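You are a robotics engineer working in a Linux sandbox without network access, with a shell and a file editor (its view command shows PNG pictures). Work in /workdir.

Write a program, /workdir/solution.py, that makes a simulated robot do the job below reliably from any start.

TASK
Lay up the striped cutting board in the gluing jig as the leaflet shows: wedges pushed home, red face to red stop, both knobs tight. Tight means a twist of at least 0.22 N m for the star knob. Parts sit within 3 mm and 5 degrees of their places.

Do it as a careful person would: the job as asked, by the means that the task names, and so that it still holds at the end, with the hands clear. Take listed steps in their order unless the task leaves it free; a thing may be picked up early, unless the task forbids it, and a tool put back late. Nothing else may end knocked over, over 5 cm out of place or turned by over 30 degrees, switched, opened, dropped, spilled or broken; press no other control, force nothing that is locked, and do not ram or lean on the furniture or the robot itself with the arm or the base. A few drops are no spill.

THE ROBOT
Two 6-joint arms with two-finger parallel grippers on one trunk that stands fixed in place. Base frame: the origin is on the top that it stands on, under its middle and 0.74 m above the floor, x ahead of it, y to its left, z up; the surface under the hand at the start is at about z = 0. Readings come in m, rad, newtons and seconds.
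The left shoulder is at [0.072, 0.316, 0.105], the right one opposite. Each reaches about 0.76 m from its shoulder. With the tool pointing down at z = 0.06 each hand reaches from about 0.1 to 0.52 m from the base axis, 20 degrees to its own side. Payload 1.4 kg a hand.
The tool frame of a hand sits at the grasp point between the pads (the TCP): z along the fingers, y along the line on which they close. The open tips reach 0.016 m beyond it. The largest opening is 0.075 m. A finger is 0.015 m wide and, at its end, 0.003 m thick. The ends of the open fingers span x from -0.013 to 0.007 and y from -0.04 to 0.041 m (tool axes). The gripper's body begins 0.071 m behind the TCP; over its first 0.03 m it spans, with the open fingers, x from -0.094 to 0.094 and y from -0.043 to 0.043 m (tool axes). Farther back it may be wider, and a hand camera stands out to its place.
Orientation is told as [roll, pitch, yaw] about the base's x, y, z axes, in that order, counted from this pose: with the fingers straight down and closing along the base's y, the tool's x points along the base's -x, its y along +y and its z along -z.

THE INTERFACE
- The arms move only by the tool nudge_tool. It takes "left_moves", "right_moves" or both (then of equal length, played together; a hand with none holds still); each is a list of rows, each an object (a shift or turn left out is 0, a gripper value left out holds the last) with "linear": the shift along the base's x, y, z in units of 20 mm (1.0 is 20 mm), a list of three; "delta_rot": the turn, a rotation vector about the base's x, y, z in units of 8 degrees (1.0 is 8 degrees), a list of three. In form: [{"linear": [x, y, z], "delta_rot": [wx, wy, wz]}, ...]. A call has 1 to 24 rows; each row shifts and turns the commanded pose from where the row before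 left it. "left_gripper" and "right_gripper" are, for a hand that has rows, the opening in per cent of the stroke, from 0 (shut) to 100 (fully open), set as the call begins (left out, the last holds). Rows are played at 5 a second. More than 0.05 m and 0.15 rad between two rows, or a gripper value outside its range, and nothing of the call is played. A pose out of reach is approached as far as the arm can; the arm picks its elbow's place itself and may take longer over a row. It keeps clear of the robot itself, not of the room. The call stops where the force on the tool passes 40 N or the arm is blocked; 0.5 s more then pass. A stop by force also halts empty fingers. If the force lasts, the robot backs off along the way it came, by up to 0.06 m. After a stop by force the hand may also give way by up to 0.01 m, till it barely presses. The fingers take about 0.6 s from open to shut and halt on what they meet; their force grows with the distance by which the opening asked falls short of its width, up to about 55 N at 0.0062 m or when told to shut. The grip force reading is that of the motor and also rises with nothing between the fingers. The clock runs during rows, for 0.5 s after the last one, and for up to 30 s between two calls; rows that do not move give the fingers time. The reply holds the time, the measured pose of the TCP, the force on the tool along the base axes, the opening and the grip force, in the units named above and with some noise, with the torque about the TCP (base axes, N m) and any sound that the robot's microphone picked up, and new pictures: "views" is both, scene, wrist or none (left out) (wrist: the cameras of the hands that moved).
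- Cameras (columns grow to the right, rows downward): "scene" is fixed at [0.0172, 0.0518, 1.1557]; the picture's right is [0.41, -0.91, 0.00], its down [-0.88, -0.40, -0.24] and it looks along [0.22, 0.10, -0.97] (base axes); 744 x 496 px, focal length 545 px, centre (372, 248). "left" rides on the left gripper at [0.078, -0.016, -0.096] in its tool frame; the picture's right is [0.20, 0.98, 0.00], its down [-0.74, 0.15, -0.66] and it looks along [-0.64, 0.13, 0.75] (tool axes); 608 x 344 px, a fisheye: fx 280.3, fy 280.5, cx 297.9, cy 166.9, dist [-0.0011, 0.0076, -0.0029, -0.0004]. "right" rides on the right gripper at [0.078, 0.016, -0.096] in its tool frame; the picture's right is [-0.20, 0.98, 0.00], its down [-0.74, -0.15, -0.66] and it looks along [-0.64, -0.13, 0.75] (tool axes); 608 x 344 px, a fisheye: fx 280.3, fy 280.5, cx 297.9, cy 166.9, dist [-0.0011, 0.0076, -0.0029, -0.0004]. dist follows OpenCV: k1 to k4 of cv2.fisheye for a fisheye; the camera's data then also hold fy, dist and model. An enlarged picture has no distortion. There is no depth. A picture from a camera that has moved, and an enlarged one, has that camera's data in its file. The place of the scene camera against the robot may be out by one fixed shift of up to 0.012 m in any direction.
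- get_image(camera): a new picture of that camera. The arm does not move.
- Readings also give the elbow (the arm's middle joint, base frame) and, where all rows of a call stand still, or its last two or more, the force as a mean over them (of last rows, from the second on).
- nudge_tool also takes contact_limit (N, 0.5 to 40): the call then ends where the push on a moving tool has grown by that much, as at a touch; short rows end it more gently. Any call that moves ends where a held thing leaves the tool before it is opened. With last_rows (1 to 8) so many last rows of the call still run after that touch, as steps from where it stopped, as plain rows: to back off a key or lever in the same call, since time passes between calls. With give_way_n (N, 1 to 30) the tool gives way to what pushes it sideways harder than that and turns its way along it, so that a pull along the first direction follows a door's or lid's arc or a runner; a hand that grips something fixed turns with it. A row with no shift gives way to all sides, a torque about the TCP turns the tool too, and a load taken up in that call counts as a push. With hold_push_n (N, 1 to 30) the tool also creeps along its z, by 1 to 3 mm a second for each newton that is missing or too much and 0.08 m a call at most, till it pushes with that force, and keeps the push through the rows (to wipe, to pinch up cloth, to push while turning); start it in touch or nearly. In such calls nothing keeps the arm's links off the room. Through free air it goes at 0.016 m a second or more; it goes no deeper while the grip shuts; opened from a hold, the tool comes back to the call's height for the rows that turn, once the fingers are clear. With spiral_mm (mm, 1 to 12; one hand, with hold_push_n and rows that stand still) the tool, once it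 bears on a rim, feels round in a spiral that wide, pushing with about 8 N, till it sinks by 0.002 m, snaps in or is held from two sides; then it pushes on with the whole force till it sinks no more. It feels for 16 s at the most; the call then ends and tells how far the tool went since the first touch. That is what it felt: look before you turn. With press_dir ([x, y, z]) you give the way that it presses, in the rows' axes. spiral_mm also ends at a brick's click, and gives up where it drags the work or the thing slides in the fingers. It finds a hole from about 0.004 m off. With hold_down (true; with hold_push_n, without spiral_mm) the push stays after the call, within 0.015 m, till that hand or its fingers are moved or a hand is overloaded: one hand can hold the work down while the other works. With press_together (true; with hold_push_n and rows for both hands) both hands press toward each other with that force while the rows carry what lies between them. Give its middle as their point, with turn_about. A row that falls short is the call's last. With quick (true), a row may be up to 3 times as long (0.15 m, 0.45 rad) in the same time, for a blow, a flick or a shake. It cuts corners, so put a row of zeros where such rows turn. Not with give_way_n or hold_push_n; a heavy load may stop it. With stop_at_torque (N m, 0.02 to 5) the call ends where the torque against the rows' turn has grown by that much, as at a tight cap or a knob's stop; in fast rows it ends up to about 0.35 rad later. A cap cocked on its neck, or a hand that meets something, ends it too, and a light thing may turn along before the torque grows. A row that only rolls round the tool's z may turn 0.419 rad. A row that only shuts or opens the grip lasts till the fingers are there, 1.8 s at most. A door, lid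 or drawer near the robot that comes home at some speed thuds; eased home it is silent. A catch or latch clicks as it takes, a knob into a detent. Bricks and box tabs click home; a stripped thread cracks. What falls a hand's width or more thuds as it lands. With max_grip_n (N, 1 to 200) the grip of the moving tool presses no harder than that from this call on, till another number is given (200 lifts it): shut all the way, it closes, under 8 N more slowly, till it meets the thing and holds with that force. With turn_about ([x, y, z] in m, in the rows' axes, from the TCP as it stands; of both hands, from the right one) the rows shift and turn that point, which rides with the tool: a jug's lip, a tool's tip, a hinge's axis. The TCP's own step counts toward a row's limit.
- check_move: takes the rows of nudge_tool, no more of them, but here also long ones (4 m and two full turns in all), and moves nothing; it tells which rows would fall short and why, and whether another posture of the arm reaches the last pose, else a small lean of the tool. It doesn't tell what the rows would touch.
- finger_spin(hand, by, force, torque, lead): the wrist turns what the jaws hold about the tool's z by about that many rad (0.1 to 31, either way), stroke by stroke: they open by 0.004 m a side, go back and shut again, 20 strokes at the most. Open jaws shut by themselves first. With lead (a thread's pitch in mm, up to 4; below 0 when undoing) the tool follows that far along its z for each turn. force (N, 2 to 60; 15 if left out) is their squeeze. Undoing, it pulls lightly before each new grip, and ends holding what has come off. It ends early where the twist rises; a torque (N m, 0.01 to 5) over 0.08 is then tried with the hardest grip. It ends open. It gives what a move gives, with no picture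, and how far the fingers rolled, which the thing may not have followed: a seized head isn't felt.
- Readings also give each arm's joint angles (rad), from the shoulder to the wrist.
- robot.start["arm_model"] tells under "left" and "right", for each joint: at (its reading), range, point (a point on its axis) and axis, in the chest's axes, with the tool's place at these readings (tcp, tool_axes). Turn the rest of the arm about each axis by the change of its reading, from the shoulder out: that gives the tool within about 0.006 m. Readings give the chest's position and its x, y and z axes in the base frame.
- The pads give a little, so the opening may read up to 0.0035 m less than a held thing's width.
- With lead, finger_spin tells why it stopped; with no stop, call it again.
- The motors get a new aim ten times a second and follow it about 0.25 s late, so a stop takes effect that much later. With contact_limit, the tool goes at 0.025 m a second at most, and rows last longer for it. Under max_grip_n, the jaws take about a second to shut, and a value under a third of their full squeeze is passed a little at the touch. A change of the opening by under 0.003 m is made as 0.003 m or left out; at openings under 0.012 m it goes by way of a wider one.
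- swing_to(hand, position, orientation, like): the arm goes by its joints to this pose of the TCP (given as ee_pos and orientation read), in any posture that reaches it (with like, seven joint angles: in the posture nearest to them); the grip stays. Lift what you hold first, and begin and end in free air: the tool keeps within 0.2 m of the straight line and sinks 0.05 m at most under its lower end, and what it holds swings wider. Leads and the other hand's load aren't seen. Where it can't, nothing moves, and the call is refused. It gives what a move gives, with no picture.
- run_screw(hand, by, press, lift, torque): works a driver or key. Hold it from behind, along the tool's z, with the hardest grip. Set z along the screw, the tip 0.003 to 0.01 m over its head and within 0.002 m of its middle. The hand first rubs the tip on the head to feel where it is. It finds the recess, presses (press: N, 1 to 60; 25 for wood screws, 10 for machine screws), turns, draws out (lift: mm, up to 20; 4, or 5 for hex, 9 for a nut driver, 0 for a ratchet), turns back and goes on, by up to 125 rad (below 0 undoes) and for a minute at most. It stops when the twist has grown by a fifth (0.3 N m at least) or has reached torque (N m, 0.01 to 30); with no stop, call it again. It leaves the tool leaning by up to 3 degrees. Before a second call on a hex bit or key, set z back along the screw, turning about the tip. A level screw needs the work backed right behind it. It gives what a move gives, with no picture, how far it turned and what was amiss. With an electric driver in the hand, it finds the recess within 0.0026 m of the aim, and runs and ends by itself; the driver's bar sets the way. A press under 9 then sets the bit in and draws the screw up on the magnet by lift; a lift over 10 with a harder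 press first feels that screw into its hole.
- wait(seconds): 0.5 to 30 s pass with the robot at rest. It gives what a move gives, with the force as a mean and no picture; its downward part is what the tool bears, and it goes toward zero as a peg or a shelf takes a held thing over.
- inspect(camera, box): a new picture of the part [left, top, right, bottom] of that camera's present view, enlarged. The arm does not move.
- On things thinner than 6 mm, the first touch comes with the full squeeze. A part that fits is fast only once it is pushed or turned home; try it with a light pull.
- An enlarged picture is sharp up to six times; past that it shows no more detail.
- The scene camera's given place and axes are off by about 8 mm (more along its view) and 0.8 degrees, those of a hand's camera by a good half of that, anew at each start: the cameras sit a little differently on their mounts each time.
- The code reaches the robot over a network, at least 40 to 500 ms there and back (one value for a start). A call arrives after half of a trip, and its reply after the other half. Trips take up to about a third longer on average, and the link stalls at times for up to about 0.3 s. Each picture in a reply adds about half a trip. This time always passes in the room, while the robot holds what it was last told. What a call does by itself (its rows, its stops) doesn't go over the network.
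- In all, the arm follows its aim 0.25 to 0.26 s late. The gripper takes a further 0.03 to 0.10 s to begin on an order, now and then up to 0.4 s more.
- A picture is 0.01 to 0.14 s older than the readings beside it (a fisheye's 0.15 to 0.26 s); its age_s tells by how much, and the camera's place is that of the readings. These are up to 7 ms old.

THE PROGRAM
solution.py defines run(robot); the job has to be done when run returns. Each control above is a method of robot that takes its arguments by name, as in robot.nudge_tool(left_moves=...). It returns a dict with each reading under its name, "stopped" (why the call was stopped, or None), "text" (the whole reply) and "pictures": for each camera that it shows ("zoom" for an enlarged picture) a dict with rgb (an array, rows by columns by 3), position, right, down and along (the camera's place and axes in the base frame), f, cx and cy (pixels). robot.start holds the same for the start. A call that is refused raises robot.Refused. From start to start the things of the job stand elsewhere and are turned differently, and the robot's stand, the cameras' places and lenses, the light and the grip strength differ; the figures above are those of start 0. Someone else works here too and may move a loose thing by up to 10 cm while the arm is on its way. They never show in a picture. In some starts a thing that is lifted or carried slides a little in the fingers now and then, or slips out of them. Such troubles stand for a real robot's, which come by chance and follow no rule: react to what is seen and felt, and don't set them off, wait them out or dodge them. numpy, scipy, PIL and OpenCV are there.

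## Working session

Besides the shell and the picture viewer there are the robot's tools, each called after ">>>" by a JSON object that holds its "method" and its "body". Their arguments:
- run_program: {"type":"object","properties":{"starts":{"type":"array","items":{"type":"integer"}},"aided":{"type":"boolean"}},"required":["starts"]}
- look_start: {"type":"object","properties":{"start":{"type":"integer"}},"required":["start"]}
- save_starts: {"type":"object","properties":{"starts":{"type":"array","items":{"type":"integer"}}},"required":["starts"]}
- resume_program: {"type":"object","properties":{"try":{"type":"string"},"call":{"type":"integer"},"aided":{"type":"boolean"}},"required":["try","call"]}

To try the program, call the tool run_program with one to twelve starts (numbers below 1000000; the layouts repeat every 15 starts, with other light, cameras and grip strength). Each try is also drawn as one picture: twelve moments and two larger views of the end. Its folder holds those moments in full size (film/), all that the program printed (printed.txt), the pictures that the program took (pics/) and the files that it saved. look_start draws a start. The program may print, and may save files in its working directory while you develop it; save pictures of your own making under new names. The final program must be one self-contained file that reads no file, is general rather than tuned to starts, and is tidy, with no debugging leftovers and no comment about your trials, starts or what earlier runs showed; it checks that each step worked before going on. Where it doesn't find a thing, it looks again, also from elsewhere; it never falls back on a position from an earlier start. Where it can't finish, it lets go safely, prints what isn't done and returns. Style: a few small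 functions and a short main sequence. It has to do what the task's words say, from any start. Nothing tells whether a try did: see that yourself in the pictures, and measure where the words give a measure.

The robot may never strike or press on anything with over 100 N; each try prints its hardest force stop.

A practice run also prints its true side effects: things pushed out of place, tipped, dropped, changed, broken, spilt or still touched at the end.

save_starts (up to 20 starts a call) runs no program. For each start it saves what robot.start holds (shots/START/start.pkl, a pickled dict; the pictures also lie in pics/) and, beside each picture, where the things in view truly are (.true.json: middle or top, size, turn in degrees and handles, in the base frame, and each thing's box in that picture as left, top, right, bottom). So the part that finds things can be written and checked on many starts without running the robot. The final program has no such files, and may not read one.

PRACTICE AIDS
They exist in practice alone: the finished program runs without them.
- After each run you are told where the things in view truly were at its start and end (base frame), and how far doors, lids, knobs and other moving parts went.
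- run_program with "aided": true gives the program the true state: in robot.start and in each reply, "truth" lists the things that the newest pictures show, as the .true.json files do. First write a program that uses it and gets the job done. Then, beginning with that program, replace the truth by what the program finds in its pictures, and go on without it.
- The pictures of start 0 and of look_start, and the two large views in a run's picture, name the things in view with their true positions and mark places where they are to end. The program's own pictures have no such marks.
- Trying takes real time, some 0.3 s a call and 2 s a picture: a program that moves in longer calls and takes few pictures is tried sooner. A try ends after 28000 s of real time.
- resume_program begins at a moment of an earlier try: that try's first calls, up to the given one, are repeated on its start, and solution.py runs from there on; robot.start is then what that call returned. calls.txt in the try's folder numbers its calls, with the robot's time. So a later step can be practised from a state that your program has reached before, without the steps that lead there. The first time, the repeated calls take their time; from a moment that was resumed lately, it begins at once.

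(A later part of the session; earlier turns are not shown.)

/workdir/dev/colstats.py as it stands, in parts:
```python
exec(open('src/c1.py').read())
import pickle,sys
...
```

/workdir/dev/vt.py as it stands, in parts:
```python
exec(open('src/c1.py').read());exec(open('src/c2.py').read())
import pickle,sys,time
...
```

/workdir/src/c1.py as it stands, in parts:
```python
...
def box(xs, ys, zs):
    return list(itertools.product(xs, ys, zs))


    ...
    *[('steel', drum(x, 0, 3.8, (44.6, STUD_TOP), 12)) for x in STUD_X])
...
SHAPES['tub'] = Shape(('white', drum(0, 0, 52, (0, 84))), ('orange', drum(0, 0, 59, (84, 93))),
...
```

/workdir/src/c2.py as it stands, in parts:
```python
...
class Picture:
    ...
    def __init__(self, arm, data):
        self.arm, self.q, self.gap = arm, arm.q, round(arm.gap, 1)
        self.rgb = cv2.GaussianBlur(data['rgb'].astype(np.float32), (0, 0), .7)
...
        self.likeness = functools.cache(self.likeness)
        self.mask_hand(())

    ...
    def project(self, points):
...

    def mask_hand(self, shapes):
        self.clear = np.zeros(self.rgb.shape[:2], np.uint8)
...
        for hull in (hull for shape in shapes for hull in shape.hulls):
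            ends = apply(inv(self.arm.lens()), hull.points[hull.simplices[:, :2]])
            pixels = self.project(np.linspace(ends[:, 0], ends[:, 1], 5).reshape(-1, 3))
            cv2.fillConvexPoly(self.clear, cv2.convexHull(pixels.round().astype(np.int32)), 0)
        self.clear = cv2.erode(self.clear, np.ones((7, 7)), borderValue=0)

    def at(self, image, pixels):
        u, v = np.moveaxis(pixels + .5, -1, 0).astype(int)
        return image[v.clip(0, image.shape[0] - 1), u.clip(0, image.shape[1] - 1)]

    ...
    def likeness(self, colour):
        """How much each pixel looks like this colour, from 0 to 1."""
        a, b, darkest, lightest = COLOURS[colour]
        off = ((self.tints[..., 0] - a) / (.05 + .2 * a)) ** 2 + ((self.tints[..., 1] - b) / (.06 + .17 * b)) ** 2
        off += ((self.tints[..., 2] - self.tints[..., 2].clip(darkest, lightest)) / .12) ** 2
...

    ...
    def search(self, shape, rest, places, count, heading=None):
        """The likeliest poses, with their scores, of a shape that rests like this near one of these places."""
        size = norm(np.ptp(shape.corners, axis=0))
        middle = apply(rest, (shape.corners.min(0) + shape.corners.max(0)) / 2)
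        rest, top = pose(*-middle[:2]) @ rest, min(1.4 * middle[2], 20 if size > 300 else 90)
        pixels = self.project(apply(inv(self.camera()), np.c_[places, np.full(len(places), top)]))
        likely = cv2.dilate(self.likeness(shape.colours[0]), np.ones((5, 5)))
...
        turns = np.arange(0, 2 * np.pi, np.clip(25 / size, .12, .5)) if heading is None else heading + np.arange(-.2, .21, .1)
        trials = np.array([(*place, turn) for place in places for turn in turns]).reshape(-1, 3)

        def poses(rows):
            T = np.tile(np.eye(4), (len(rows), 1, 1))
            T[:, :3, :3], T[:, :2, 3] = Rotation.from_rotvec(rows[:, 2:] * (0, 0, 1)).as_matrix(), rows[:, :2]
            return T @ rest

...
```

View /workdir/dev/m1.png

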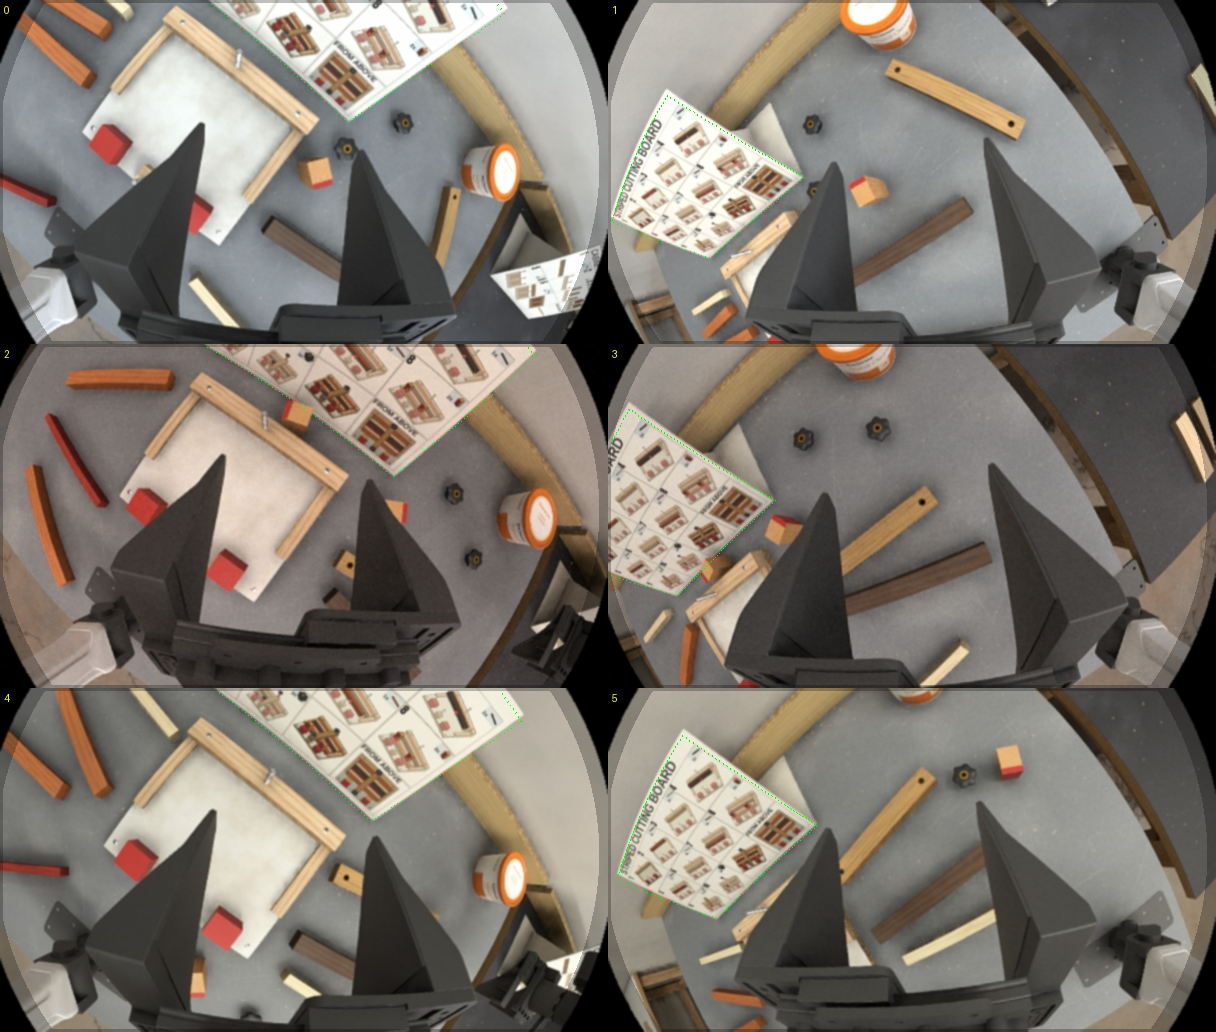

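```bash
cd /workdir; python3 - <<'E'
s=open('src/c1.py').read()
s=s.replace("box((39, 41), (-210, 210), (265,))","box((46, 48), (-210, 210), (266,))").replace("box((32,), (-200, 200), (245,))","box((39,), (-200, 200), (245,))")
open('src/c1.py','w').write(s)
s=open('src/c2.py').read()
s=s.replace("1 / (1 + off * off), .15)","1 / (1 + off * off), .4)").replace("self.at(likely, pixels) > .4","self.at(likely, pixels) > .45")
s=s.replace('''        r = np.hypot(points[..., :1], points[..., 1:2]) + 1e-9
        angle = np.arctan2(r, points[..., 2:]).clip(0, 1.6)
        return points[..., :2] * (angle * np.polyval(self.bend, angle * angle) / r) * self.focal + self.centre
''','''        x, y, z = np.moveaxis(points, -1, 0)
        r = np.sqrt(x * x + y * y) + 1e-9
        angle = np.minimum(np.arctan2(r, z), 1.6)
        (k1, k2, k3, k4), a = self.bend, angle * angle
        scale = angle * (1 + a * (k1 + a * (k2 + a * (k3 + a * k4)))) / r
        return np.stack([x * scale * self.focal[0] + self.centre[0], y * scale * self.focal[1] + self.centre[1]], -1)
''')
s=s.replace('''        self.focal, self.centre = np.array([data['f'], data['fy']]), np.array([data['cx'], data['cy']])
        self.bend = [*data['dist'][::-1], 1]
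''','''        self.focal, self.centre = (float(data['f']), float(data['fy'])), (float(data['cx']), float(data['cy']))
        self.bend = [float(k) for k in data['dist']]
''')
s=s.replace("self.centre.astype(int)","np.int32(self.centre)")
open('src/c2.py','w').write(s)
E
export OMP_NUM_THREADS=1; python3 -m cProfile -s tottime dev/st.py 14 2>&1 | head -22 | cut -c1-200
```

```text
leaf [153.93  40.33   2.1 ] 14 26s missing [] wal 1/0 cau 1/0 lea nan/nan pad 1/1 map 3/1 map 0/0 che 1/0 che 2/0 tub 6/5 wed 40/1 wed 2/2 kno 27/0 kno 1/3
         8788623 function calls (8773080 primitive calls) in 26.855 seconds

   Ordered by: internal time

   ncalls  tottime  percall  cumtime  percall filename:lineno(function)
   419883    2.330    0.000    2.330    0.000 {Rodrigues}
     8538    2.313    0.000    4.906    0.001 <string>:67(hides)
    17397    2.016    0.000    2.016    0.000 {method 'reduceat' of 'numpy.ufunc' objects}
     4464    1.620    0.000    2.991    0.001 <string>:225(<lambda>)
      153    1.493    0.010    9.508    0.062 <string>:238(search)
   485340    1.330    0.000    1.330    0.000 {built-in method numpy.array}
    12099    1.284    0.000    1.671    0.000 <string>:184(project)
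    47840    1.131    0.000    4.383    0.000 <string>:84(chain)
   687719    0.921    0.000    1.265    0.000 _twodim_base_impl.py:176(eye)
     6428    0.845    0.000    1.438    0.000 <string>:201(at)
    79550    0.836    0.000    0.836    0.000 {method 'reduce' of 'numpy.ufunc' objects}
   396379    0.729    0.000    3.724    0.000 <string>:26(pose)
       31    0.669    0.022    0.669    0.022 {method 'encode' of 'ImagingEncoder' objects}
      132    0.653    0.005    1.420    0.011 <string>:297(coarse_fit)
    35774    0.617    0.000    0.657    0.000 _methods.py:98(_clip)
     1426    0.552    0.000    6.564    0.005 <string>:220(paint_scores)
```

```bash
cd /workdir; ls; ls dev src runs; wc -l src/*.py; cat src/c1.py
```

```text
dev
pics
runs
shots
solution.py
src
start0
dev:
campose.pkl
campose.py
campose2.py
camtruth.py
camtruth0.pkl
camtruth1.pkl
col.pkl
colstats.py
e1.py
e2.py
e3.py
e4.py
e5.py
errmodel.py
errmodel2.py
exp_base.py
fingfit.py
fingfit2.py
jigfit.py
kin.py
lag.py
leaf.py
m1.png
m2.png
m3.png
mont.py
notes0.pkl
notes12.pkl
notes14.pkl
notes8.pkl
notes9.pkl
o1
o2
scale.py
sn.py
st.py
stiff.py
t1.py
truth.py
vis0.py
vt.py

runs:
002_start0
003_start0
004_start14
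004_start4
004_start8
005_start14
005_start4
005_start8
006_start14
007_start0
007_start1
007_start2
007_start3
007_start4
007_start5
007_start6
007_start7
008_start10
008_start11
008_start12
008_start13
008_start14
008_start7
008_start8
008_start9

src:
c1.py
c2.py
c3.py
  160 src/c1.py
  350 src/c2.py
  103 src/c3.py
  613 total
"""Lay up the striped cutting board in its gluing jig.

Lengths are in mm, angles in rad, and a pose is a 4 x 4 matrix.  The hand cameras find every thing by its
colours and edges.  One Kalman filter holds both where the things are and how far each arm's readings are
off, so every picture also makes the arms more exact.
"""
import functools
import itertools

import cv2
import numpy as np
from scipy.linalg import block_diag
from scipy.spatial import ConvexHull
from scipy.spatial.transform import Rotation

inv, norm, DEG = np.linalg.inv, np.linalg.norm, np.pi / 180
RANDOM = np.random.default_rng(0)


class Trouble(Exception):
    """A step did not work."""


# ---------------------------------------------------------------- geometry

def pose(x=0, y=0, z=0, rx=0, ry=0, rz=0):
    T = np.eye(4)
    T[:3, :3], T[:3, 3] = cv2.Rodrigues(np.array([rx, ry, rz], float))[0], (x, y, z)
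    return T


def twist(T):
    """The six numbers that pose() turns into T."""
    return np.concatenate([T[:3, 3], cv2.Rodrigues(T[:3, :3])[0][:, 0]])


def apply(T, points):
    return points @ T[:3, :3].T + T[:3, 3]


def unit(v):
    return v / np.maximum(norm(v, axis=-1, keepdims=True), 1e-9)


def box(xs, ys, zs):
    return list(itertools.product(xs, ys, zs))


def drum(x, y, radius, zs, sides=16):
    return [(x + radius * np.cos(a), y + radius * np.sin(a), z) for a in np.arange(sides) * 2 * np.pi / sides for z in zs]


class Shape:
    """A union of convex solids, each given as (colour, corners); later solids paint over earlier ones."""

    def __init__(self, *solids):
        self.hulls = [ConvexHull(np.array(corners, float)) for _, corners in solids]
        self.colours = np.array([colour for colour, _ in solids])
        faces = [np.unique(hull.equations.round(6), axis=0) for hull in self.hulls]
        self.planes, self.firsts = np.concatenate(faces), np.cumsum([0] + [len(f) for f in faces[:-1]])
        self.corners = np.concatenate([hull.points for hull in self.hulls])

    def distances(self, points):
        """How far each point lies at least outside each solid."""
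        return np.maximum.reduceat(points @ self.planes[:, :3].T + self.planes[:, 3], self.firsts, axis=1)

    def hides(self, eye, points, margin=.3):
        slope = (points - eye) @ self.planes[:, :3].T
        t = -(self.planes[:, :3] @ eye + self.planes[:, 3] + margin) / np.where(abs(slope) < 1e-9, 1e-9, slope)
        enter = np.maximum.reduceat(np.where(slope < 0, t, 0), self.firsts, axis=1)
        leave = np.minimum.reduceat(np.where(slope >= 0, t, 1), self.firsts, axis=1)
        return (enter.clip(0) < leave.clip(None, 1)).any(1)

    def edges(self):
        """Points along the edges: place, direction, both faces' normals, solid, edge number, count on that edge."""
        rows = []
        for solid, hull in enumerate(self.hulls):
            for i, k in itertools.product(range(len(hull.simplices)), range(3)):
                j = hull.neighbors[i, k]
                n1, n2 = hull.equations[[i, j], :3]
                if j > i and n1 @ n2 < .9999:
                    a, b = hull.points[np.delete(hull.simplices[i], k)]
                    steps, number = int(norm(b - a) / 1.5) + 1, len(rows)
                    rows += [(a + (b - a) * (s + .5) / steps, unit(b - a), n1, n2, solid, number, s - steps // 2)
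                             for s in range(steps)]
        columns = [np.array(column) for column in zip(*rows)]
        depth, solid = self.distances(columns[0]), columns[4]
        twin = (self.colours == self.colours[solid, None]) & (np.arange(len(self.hulls)) != solid[:, None])
        keep = ~(depth < np.where(twin, .05, -.05)).any(1) & (self.colours[solid] != 'unseen')
        return [column[keep] for column in columns]

    def skin(self):
        """Points strewn over the bare surface: place, normal, colour."""
        rows = []
        for solid, hull in enumerate(self.hulls):
            a, b, c = hull.points[hull.simplices].transpose(1, 0, 2)
            area = norm(np.cross(b - a, c - a), axis=1)
            face = RANDOM.choice(len(area), int(np.clip(hull.area / 60, 100, 2000)), p=area / area.sum())
            places = (RANDOM.dirichlet([1, 1, 1], len(face))[..., None] * hull.points[hull.simplices[face]]).sum(1)
            depth = self.distances(places)
            keep = (depth[:, :solid] > -.01).all(1) & (depth[:, solid + 1:] > .01).all(1)
            rows += [(p, n, self.colours[solid]) for p, n in zip(places[keep], hull.equations[face[keep], :3])]
        return [np.array(column) for column in zip(*rows)]

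    def feelers(self):
        """Points that stand for the whole shape in a test for room."""
        return np.concatenate([self.corners, self.edges[0][self.edges[6] % 6 == 0], self.skin[0][::4]])


# ---------------------------------------------------------------- the things
# A part's frame lies under its middle, and the fingers close along its y.  The jig's frame lies on the bench
# under the middle of the fence's inner face, with x toward the fence.

STRIPS = {'cherry': 28, 'maple': 18, 'walnut': 30, 'padauk': 14}
LAY_UP = ['cherry', 'maple', 'walnut', 'padauk', 'maple', 'cherry']
PLATE, STRIP_TOP, STUD_TOP = 17.4, 47.4, 97.6
RAIL_Y, STOP_Y, STUD_X = 120.6, 77.7, (14.4, -190.2)
HOLE_X = (STUD_X[0] - STUD_X[1]) / 2

SHAPES = {wood: Shape((wood, box((-120, 120), (-w / 2, w / 2), (0, 30)))) for wood, w in STRIPS.items()}
SHAPES['caul'] = Shape(('oak', box((-119, 119), (-16, 16), (0, 25))),
                       *[('hole', drum(x, 0, 5, (-.1, 25.1))) for x in (-HOLE_X, HOLE_X)])
SHAPES['wedge'] = Shape(('beech', box((-10.5, 19), (-15, 15), (0,)) + box((-19, 19), (-15, 15), (65,))),
                        ('red', box((-10.6, -10), (-14.9, 14.9), (0,)) + box((-19.1, -12), (-14.9, 14.9), (65.1,))))
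SHAPES['knob'] = Shape(('black', drum(0, 0, 9.7, (0, 12.1))), ('black', drum(0, 0, 15, (12, 24), 12)),
                       *[('black', apply(pose(rz=a * DEG), np.array(drum(-13.5, 0, 5.5, (12, 24), 12)
                                                                    + drum(13.5, 0, 5.5, (12, 24), 12))))
                         for a in (0, 60, 120)], ('brass', drum(0, 0, 5.7, (-.1, 24.1))))
SHAPES['jig'] = Shape(
    ('white', box((-210, 30.5), (-140, 140), (0, PLATE))), ('pine', box((0, 30.5), (-140, 140), (PLATE, 44.6))),
    ('pine', box((-205.4, -175), (-15.2, 15.2), (PLATE, 45))),
    *[('pine', box((-126.7, 0), (s * RAIL_Y, s * 139.5), (PLATE, 26.8))) for s in (1, -1)],
    *[('red', box((-207.5, -165.6), (y - 21.9, y + 21.9), (PLATE,)) + box((-207.5, -170.3), (y - 21.9, y + 21.9), (53.5,)))
      for y in (STOP_Y, -STOP_Y)],
    *[('steel', drum(x, 0, 3.8, (44.6, STUD_TOP), 12)) for x in STUD_X])
SHAPES['leaflet'] = Shape(('white', box((-96, -94), (-210, 210), (0,)) + box((46, 48), (-210, 210), (266,))),
                          ('unseen', box((-93, 96), (-200, 200), (0,)) + box((39,), (-200, 200), (245,))))
SHAPES['tub'] = Shape(('white', drum(0, 0, 52, (0, 84))), ('orange', drum(0, 0, 59, (84, 93))),
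                      ('white', drum(0, 0, 43, (92, 93.1))))
WALL = Shape(('white', box((280, 400), (-1500, 1500), (0, 900))))
MAST = Shape(('black', drum(0, 0, 47, (0, 95))), ('black', drum(0, 0, 25, (95,)) + drum(-130, 0, 60, (600,))))

FINGER = [(13.7, 7, -5.25, -.45, 2), (-14.4, 8.15, -30.4, .57, 6.3), (-50, 9.2, -59.9, 2.5, 20.6), (-56.5, 6.15, -75.4, 2.9, 24.2)]
TIP = 15


@functools.cache
def fingers(gap):
    """Both fingers in the tool's frame; a row of FINGER is a section: z, front x, back x, inner y, outer y."""
    cuts = [[box(row[1:3], (s * (gap / 2 + row[3]), s * (gap / 2 + row[4])), row[:1]) for row in FINGER] for s in (1, -1)]
    return Shape(*[('black', a + b) for side in cuts for a, b in zip(side, side[1:])])


@functools.cache
def palm(gap):
    return Shape(*[('black', box((-92, 7), (s * (gap / 2 + 2), s * (gap / 2 + 25)), (-70, -56))) for s in (1, -1)],
                 ('black', box((-92, 7), (-46, 46), (-84, -62))), ('black', drum(-44, 0, 28, (-200, -80), 8)))
```

```bash
cd /workdir; cat src/c2.py
```

```text
# ---------------------------------------------------------------- what is known

class Filter:
    """An iterated Kalman filter whose state grows as unknowns are added."""

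    def __init__(self):
        self.x, self.P = np.zeros(0), np.zeros((0, 0))

    def add(self, spread):
        self.x, self.P = np.r_[self.x, np.zeros(len(spread))], block_diag(self.P, np.diag(np.square(spread)))
        return np.arange(len(self.x) - len(spread), len(self.x))

    def renew(self, index, spread, keep=0.):
        """Forget what is known of these unknowns, but for the share to keep."""
        self.x[index] *= keep
        self.P[index] *= keep
        self.P[:, index] *= keep
        self.P[index, index] += (1 - keep ** 2) * np.square(spread)

    def slope(self, function, index):
        value = function()
        H = np.zeros((len(value), len(self.x)))
        for i in index:
            self.x[i] += 1e-3
            H[:, i] = (function() - value) / 1e-3
            self.x[i] -= 1e-3
        return value, H

    def update(self, misfit, index):
        """Take in that misfit() is zero, give or take one; tells how surprising that is."""
        before = self.x.copy()
        for _ in range(2):
            value, H = self.slope(misfit, index)
            news, weight = value + H @ (before - self.x), inv(H @ self.P @ H.T + np.eye(len(value)))
            gain = self.P @ H.T @ weight
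            self.x = before - gain @ news
        self.P = self.P - gain @ H @ self.P
        self.P = (self.P + self.P.T) / 2
        return np.sqrt(news @ weight @ news)


def lying(shift, turn):
    """The spread of a pose on a level surface."""
    return shift, shift, .3, .003, .003, turn


class Thing:
    """Something whose pose is estimated: in the room, or in the frame of the tool that holds it."""

    def __init__(self, filter_, kind, shape=None):
        self.filter, self.kind, self.shape = filter_, kind, shape or SHAPES[kind]
        self.index, self.guess, self.holder = filter_.add(np.zeros(6)), None, None

    def put(self, T, spread, holder=None):
        self.guess, self.holder = T, holder
        self.filter.renew(self.index, spread)

    @property
    def local(self):
        origin = pose(*self.guess[:3, 3])
        return origin @ pose(*self.filter.x[self.index]) @ inv(origin) @ self.guess

    @property
    def T(self):
        return self.holder.tool() @ self.local if self.holder else self.local

    @property
    def middle(self):
        return apply(self.T, (self.shape.corners.min(0) + self.shape.corners.max(0)) / 2)


# ---------------------------------------------------------------- the arms' build

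LINKS = [(2, (0, 0, 0)), (1, (20, 0, 0)), (1, (0, 0, 264)), (1, (245, 0, 60)), (0, (0, 0, -74)), (2, (0, 0, 0))]
DOWN = pose(ry=np.pi)
FLANGE = pose(-44, 0, -166.3) @ DOWN
LOWEST = np.array([-2.58, -1.53, -1.535, -3.106, -1.535, -2.059])
HIGHEST = np.array([2.58, 2.05, 1.483, -.035, 1.535, 2.059])
SAG = np.array([0, .01, .02, .13, .13, 0])


def chain(base, q):
    """The frames of the six joints and of the tool."""
    frames = [base]
    for (axis, offset), angle in zip(LINKS, q):
        frames.append(frames[-1] @ pose(*offset, *np.eye(3)[axis] * angle))
    return frames[1:] + [frames[-1] @ FLANGE]


def joints(base, T):
    """The joint angles that put the tool at T, or None."""
    W = inv(base) @ T @ inv(FLANGE)
    heading = np.arctan2(W[1, 3], W[0, 3])
    W = pose(rz=-heading) @ W
    pitch, roll, yaw = np.arctan2(W[0, 2], W[2, 2]), -np.arcsin(W[1, 2].clip(-1, 1)), np.arctan2(W[1, 0], W[1, 1])
    r, z = W[0, 3] - 20 + 74 * np.sin(pitch), W[2, 3] + 74 * np.cos(pitch)
    upper, fore = 264, np.hypot(245, 60)
    cosine = (r * r + z * z - upper ** 2 - fore ** 2) / (2 * upper * fore)
    if abs(cosine) > 1:
        return None
    bend = np.arccos(cosine)
    shoulder = np.arctan2(r, z) - np.arctan2(fore * np.sin(bend), upper + fore * cosine)
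    elbow = bend - np.arctan2(245, 60)
    return np.array([heading, shoulder, elbow, pitch - shoulder - elbow, roll, yaw])


class Linkage:
    """An arm's geometry, with the estimated errors of its joint readings, its base and its camera's mount."""
    SLACK = np.full(6, .0025)

    def __init__(self, filter_, side):
        self.filter, self.side, self.sign = filter_, side, 1 if side == 'left' else -1
        self.base, self.q, self.slack_at = pose(60, 300 * self.sign, 105), None, np.zeros(6)
        along, right = unit(np.array([-.6431, .1332 * self.sign, .7541])), unit(np.array([.2028 * self.sign, .9792, 0]))
        self.mount = pose(78.2, -16.2 * self.sign, -96)
        self.mount[:3, :3] = np.c_[right, np.cross(along, right), along]
        self.offset, self.slack = filter_.add([.01, .015, .045, .045, .03, .04]), filter_.add(self.SLACK)
        self.sag, self.foot = filter_.add([0, .02, .04, .05, .07, 0]), filter_.add([12, 8, 6, .008, .018, .005])
        self.seat = filter_.add([7, 7, 7, .006, .006, .006])
        self.index = np.r_[self.offset, self.slack, self.sag, self.foot, self.seat]

    def loosen(self, q):
        """The errors that no model covers hold only near the posture in which they were seen."""
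        self.filter.renew(self.slack, self.SLACK, np.exp(-norm(q - self.slack_at) / .6))
        self.slack_at = q

    def error(self, q):
        """What has to be added to the joint readings q."""
        x, frames = self.filter.x, np.array(chain(self.base, q))
        axes = np.array([frame[:3, axis] for frame, (axis, _) in zip(frames, LINKS)])
        lever = (apply(frames[-1], np.array([-40, 0, -100])) - frames[:-1, :3, 3]) / 1000
        return x[self.offset] + x[self.slack] + (SAG + x[self.sag]) * (axes[:, 1] * lever[:, 0] - axes[:, 0] * lever[:, 1])

    def frames(self, q=None):
        q = self.q if q is None else q
        return chain(self.base @ pose(*self.filter.x[self.foot]), q + self.error(q))

    def tool(self, q=None):
        return self.frames(q)[-1]

    def lens(self):
        """The camera's pose in the tool's frame."""
        return self.mount @ pose(*self.filter.x[self.seat])

    def solve(self, T, margin=.03):
        """The joint readings at which the tool is truly at T, or None if that is not within the limits."""
        true = joints(self.base @ pose(*self.filter.x[self.foot]), T)
        if true is None or (true < LOWEST - .15).any() or (true > HIGHEST + .15).any():
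            return None
        q = true - self.error(true - self.filter.x[self.offset])
        return q if (q > LOWEST + margin).all() and (q < HIGHEST - margin).all() else None


# ---------------------------------------------------------------- seeing

# log(red / green), log(green / blue) and the range of log(green), each counted from the bench top's
COLOURS = {'cherry': (.49, .47, -.9, 0), 'maple': (.09, .21, -.3, .65), 'walnut': (.22, .19, -1.4, -.25),
           'padauk': (.86, .15, -1.5, -.4), 'oak': (.24, .41, -.8, .25), 'beech': (.3, .4, -.8, .35),
           'pine': (.16, .24, -.2, .5), 'red': (.98, .11, -1.3, -.3), 'white': (.03, .05, .35, .8),
           'black': (.03, .04, -2.5, -.45), 'brass': (.22, .62, -1, .3), 'orange': (.56, .76, -.5, .2),
           'hole': (.35, .6, -2.5, -.45)}


class Picture:
    """A hand camera's picture, with the arm's readings at that moment."""

    def __init__(self, arm, data):
        self.arm, self.q, self.gap = arm, arm.q, round(arm.gap, 1)
        self.rgb = cv2.GaussianBlur(data['rgb'].astype(np.float32), (0, 0), .7)
        self.focal, self.centre = (float(data['f']), float(data['fy'])), (float(data['cx']), float(data['cy']))
        self.bend = [float(k) for k in data['dist']]
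        self.likeness = functools.cache(self.likeness)
        self.mask_hand(())

    def camera(self):
        return self.arm.tool(self.q) @ self.arm.lens()

    def view(self, thing):
        """The thing's pose as the camera sees it."""
        return inv(self.arm.lens()) @ thing.local if thing.holder is self.arm else inv(self.camera()) @ thing.T

    def project(self, points):
        x, y, z = np.moveaxis(points, -1, 0)
        r = np.sqrt(x * x + y * y) + 1e-9
        angle = np.minimum(np.arctan2(r, z), 1.6)
        (k1, k2, k3, k4), a = self.bend, angle * angle
        scale = angle * (1 + a * (k1 + a * (k2 + a * (k3 + a * k4)))) / r
        return np.stack([x * scale * self.focal[0] + self.centre[0], y * scale * self.focal[1] + self.centre[1]], -1)

    def mask_hand(self, shapes):
        self.clear = np.zeros(self.rgb.shape[:2], np.uint8)
        cv2.circle(self.clear, np.int32(self.centre), int(self.focal[0] * 1.09), 1, -1)
        for hull in (hull for shape in shapes for hull in shape.hulls):
            ends = apply(inv(self.arm.lens()), hull.points[hull.simplices[:, :2]])
            pixels = self.project(np.linspace(ends[:, 0], ends[:, 1], 5).reshape(-1, 3))
            cv2.fillConvexPoly(self.clear, cv2.convexHull(pixels.round().astype(np.int32)), 0)
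        self.clear = cv2.erode(self.clear, np.ones((7, 7)), borderValue=0)

    def at(self, image, pixels):
        u, v = np.moveaxis(pixels + .5, -1, 0).astype(int)
        return image[v.clip(0, image.shape[0] - 1), u.clip(0, image.shape[1] - 1)]

    def tints(self):
        red, green, blue = cv2.split(np.log(self.rgb + 4))
        tints = np.dstack([red - green, green - blue, green])
        grey = tints[(self.clear > 0) & (abs(tints[..., :2]) < .12).all(2) & (green > 4.4)]
        bench = grey[grey[:, 2] <= np.percentile(grey[:, 2], 55)] if len(grey) else [(0, 0, 4.85)]
        return tints - np.median(bench, axis=0) - (0, 0, .06)

    def likeness(self, colour):
        """How much each pixel looks like this colour, from 0 to 1."""
        a, b, darkest, lightest = COLOURS[colour]
        off = ((self.tints[..., 0] - a) / (.05 + .2 * a)) ** 2 + ((self.tints[..., 1] - b) / (.06 + .17 * b)) ** 2
        off += ((self.tints[..., 2] - self.tints[..., 2].clip(darkest, lightest)) / .12) ** 2
        return np.where(self.clear, 1 / (1 + off * off), .4).astype(np.float32)

    def paint_scores(self, shape, poses, count):
        """For each pose: how well the faces have their colours, and the pixels just outside do not."""
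        views = (inv(self.camera()) @ poses).astype(np.float32)
        eyes = -np.einsum('kji,kj->ki', views[:, :3, :3], views[:, :3, 3])
        facing = lambda points, normals: eyes @ normals.T - (points * normals).sum(1)
        pixels = lambda points: self.project(points.astype(np.float32) @ views[:, :3, :3].transpose(0, 2, 1) + views[:, None, :3, 3])
        score, (spots, normals, colours), (rim, _, n1, n2, solid, _, _) = 1, shape.skin, shape.edges
        names = [name for name in dict.fromkeys(shape.colours) if name in COLOURS]
        for name in names:
            i = RANDOM.choice(np.flatnonzero((colours == name) & (normals @ poses[0, 2, :3] > -.5)), count)
            j = RANDOM.choice(np.flatnonzero(shape.colours[solid] == name), count)
            inner = facing(spots[i], normals[i]).clip(0)
            outer = (facing(rim[j], n1[j]) > 0) != (facing(rim[j], n2[j]) > 0)
            own = (self.at(self.likeness(name), pixels(spots[i])) * inner).sum(1) / (inner.sum(1) + 1e-6)
            spill = (self.at(self.likeness(name), pixels(rim[j] + (3 + np.ptp(rim) / 100) * (n1[j] + n2[j]))) * outer).sum(1) / (outer.sum(1) + 1)
            score = score * ((own - spill).clip(0) + .02) ** ((2 if name == names[0] else 1) / (len(names) + 1))
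        return score

    def search(self, shape, rest, places, count, heading=None):
        """The likeliest poses, with their scores, of a shape that rests like this near one of these places."""
        size = norm(np.ptp(shape.corners, axis=0))
        middle = apply(rest, (shape.corners.min(0) + shape.corners.max(0)) / 2)
        rest, top = pose(*-middle[:2]) @ rest, min(1.4 * middle[2], 20 if size > 300 else 90)
        pixels = self.project(apply(inv(self.camera()), np.c_[places, np.full(len(places), top)]))
        likely = cv2.dilate(self.likeness(shape.colours[0]), np.ones((5, 5)))
        places = places[(self.at(likely, pixels) > .45) | ((self.at(self.clear, pixels) == 0) & (size > 300))]
        turns = np.arange(0, 2 * np.pi, np.clip(25 / size, .12, .5)) if heading is None else heading + np.arange(-.2, .21, .1)
        trials = np.array([(*place, turn) for place in places for turn in turns]).reshape(-1, 3)

        def poses(rows):
            T = np.tile(np.eye(4), (len(rows), 1, 1))
            T[:, :3, :3], T[:, :2, 3] = Rotation.from_rotvec(rows[:, 2:] * (0, 0, 1)).as_matrix(), rows[:, :2]
            return T @ rest

        def best(rows, samples, number):
            scores = self.paint_scores(shape, poses(rows), samples)
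            order = np.argsort(-scores)[:number]
            return rows[order], scores[order]

        found = []
        trials = best(best(RANDOM.permutation(trials)[:80000], 10, 2000)[0], 60, 400)[0] if len(trials) else trials
        while len(trials) and len(found) < count:
            rows = trials[:1]
            for spread in (9, 6, 3, 1.5):
                rows = rows[RANDOM.integers(len(rows), size=100)] + RANDOM.normal(size=(100, 3)) * spread * (1, 1, 2 / size)
                rows, scores = best(rows, 150, 6)
            found.append((scores[0], poses(rows.mean(0)[None])[0]))
            centres = np.c_[trials[1:, :2], np.full(len(trials) - 1, top)]
            trials = trials[1:][shape.distances(apply(inv(found[-1][1]), centres)).min(1) > 12]
        return sorted(found, key=lambda item: -item[0])

    def outline(self, shape, view, blockers):
        """The edge points that should show: their places, directions and weights, and which lie on a rim."""
        places, along, n1, n2, _, number, count = shape.edges
        eye = inv(view)[:3, 3]
        rays, scale = unit(eye - places), self.focal[0] / norm(eye - places, axis=1)
        first, second = [(rays * n).sum(1) * scale > .09 for n in (n1, n2)]
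        i = np.flatnonzero(((first != second) | (first & ((n1 * n2).sum(1) < .7))) & (count % np.ceil(2.5 / scale) == 0))
        i = i[self.at(self.clear, self.project(apply(view, places[i]))) > 0]
        for other, its_view, margin in [(shape, view, .3), *blockers]:
            T = inv(its_view) @ view
            i = i[~other.hides(apply(T, eye), apply(T, places[i]), margin)]
        return places[i], along[i], 1 / np.sqrt(1 + np.bincount(number[i])[number[i]] / 4), (first != second)[i]

    def profiles(self, places, along, view, reach):
        """How strong an edge is across each point, and how a small move of the thing shifts that point."""
        pixels = self.project(apply(view, places))
        tangent = unit(self.project(apply(view, places + along * .01)) - pixels)
        normal = tangent @ [[0, 1], [-1, 0]]
        moves = [pose(*row) for row in np.eye(6) * 1e-4]
        slope = np.array([((self.project(apply(view @ M, places)) - pixels) * normal).sum(1) for M in moves]).T / 1e-4
        line = pixels[:, None] + np.arange(-reach - .5, reach + .6, .5)[:, None] * normal[:, None]
        colour = sum(cv2.remap(self.rgb, (line + s * tangent[:, None]).astype(np.float32), None, cv2.INTER_LINEAR)
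                     for s in (-1.5, 0, 1.5)) / 3
        change = norm(colour[:, 2:] - colour[:, :-2], axis=2) / (colour.mean((1, 2))[:, None] + 40)
        return change * self.at(self.clear, line[:, 1:-1]), slope

    def coarse_fit(self, places, along, view, spread):
        """The move of the thing, within its spread, that lays the most of its outline on edges."""
        slope = self.profiles(places, along, view, 1)[1]
        reach = int(np.clip(3 * np.sqrt(((slope @ spread) * slope).sum(1)).max(), 4, 50))
        change = self.profiles(places, along, view, reach)[0]
        change, root = change / (change + .08), np.linalg.cholesky(spread + 1e-10 * np.eye(6))
        trials = RANDOM.normal(size=(1000, 6))
        for blur in np.geomspace(reach / 3, 1, 7):
            smooth = cv2.GaussianBlur(change, (0, 1), blur) - cv2.GaussianBlur(change, (0, 1), 3 * blur + 3)
            columns = (2 * (trials @ (slope @ root).T + reach) + .5).astype(int).clip(0, 4 * reach)
            scores = smooth[np.arange(len(places)), columns].mean(1) - .001 * (trials ** 2).sum(1)
            best = trials[np.argsort(-scores)[:40]]
            trials = RANDOM.multivariate_normal(best.mean(0), 1.5 * np.cov(best.T) + 1e-4 * np.eye(6), 1000)
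            trials[:40] = best
        return root @ best[0]

    def fit(self, shape, expected, spread, blockers):
        """Fit the outline: the view found, equations for a further move, and the share of the rim that shows."""
        view, rows = expected, None
        for reach in (None, 3, 2, 2, 2):
            places, along, weight, rim = self.outline(shape, view, blockers)
            if rim.sum() < 8:
                return view, rows, None
            if reach is None:
                view = view @ pose(*self.coarse_fit(places, along, view, spread))
                continue
            change, slope = self.profiles(places, along, view, reach)
            left, middle, right = change[:, :-2], change[:, 1:-1], change[:, 2:]
            offsets = np.arange(-reach + .5, reach, .5)
            peaks = middle * (middle >= left) * (middle > right)
            pick = np.arange(len(places)), (peaks * np.exp(-(offsets / reach) ** 2)).argmax(1)
            shift = offsets[pick[1]] + (left - right)[pick] / np.minimum((left - 2 * middle + right)[pick], -1e-6) / 4
            weight, step = weight * (peaks[pick] > .03) / .5, np.zeros(6)
            prior = inv(spread + 1e-10 * np.eye(6))
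            for _ in range(4):
                robust = weight / np.sqrt(1 + ((shift - slope @ step) / (reach * .3)) ** 2) ** 1.5
                rows = np.c_[slope, shift] * robust[:, None]
                step = np.linalg.solve(rows[:, :6].T @ rows[:, :6] + prior,
                                       rows[:, :6].T @ rows[:, 6] - prior @ twist(inv(expected) @ view))
            view = view @ pose(*step)
            rows[:, 6] -= rows[:, :6] @ step
        return view, np.linalg.qr(rows, mode='r')[:6], ((abs(shift - slope @ step) < 1) & (weight > 0))[rim].mean()

    def measure(self, thing, others=(), least=.55):
        """Learn from a thing's edges where it and the camera are; False if it isn't there, None if it is hidden."""
        self.arm.loosen(self.q)
        filter_, index, expected = thing.filter, np.r_[self.arm.index, thing.index], self.view(thing)
        H = filter_.slope(lambda: twist(inv(expected) @ self.view(thing)), index)[1]
        blockers = [(other.shape, self.view(other), -.5) for other in others if other is not thing]
        view, rows, self.share = self.fit(thing.shape, expected, H @ filter_.P @ H.T, blockers)
        if self.share is None or self.share < least:
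            return None if self.share is None else False
        filter_.update(lambda: rows[:, :6] @ twist(inv(view) @ self.view(thing)) - rows[:, 6], index)
        return True
```

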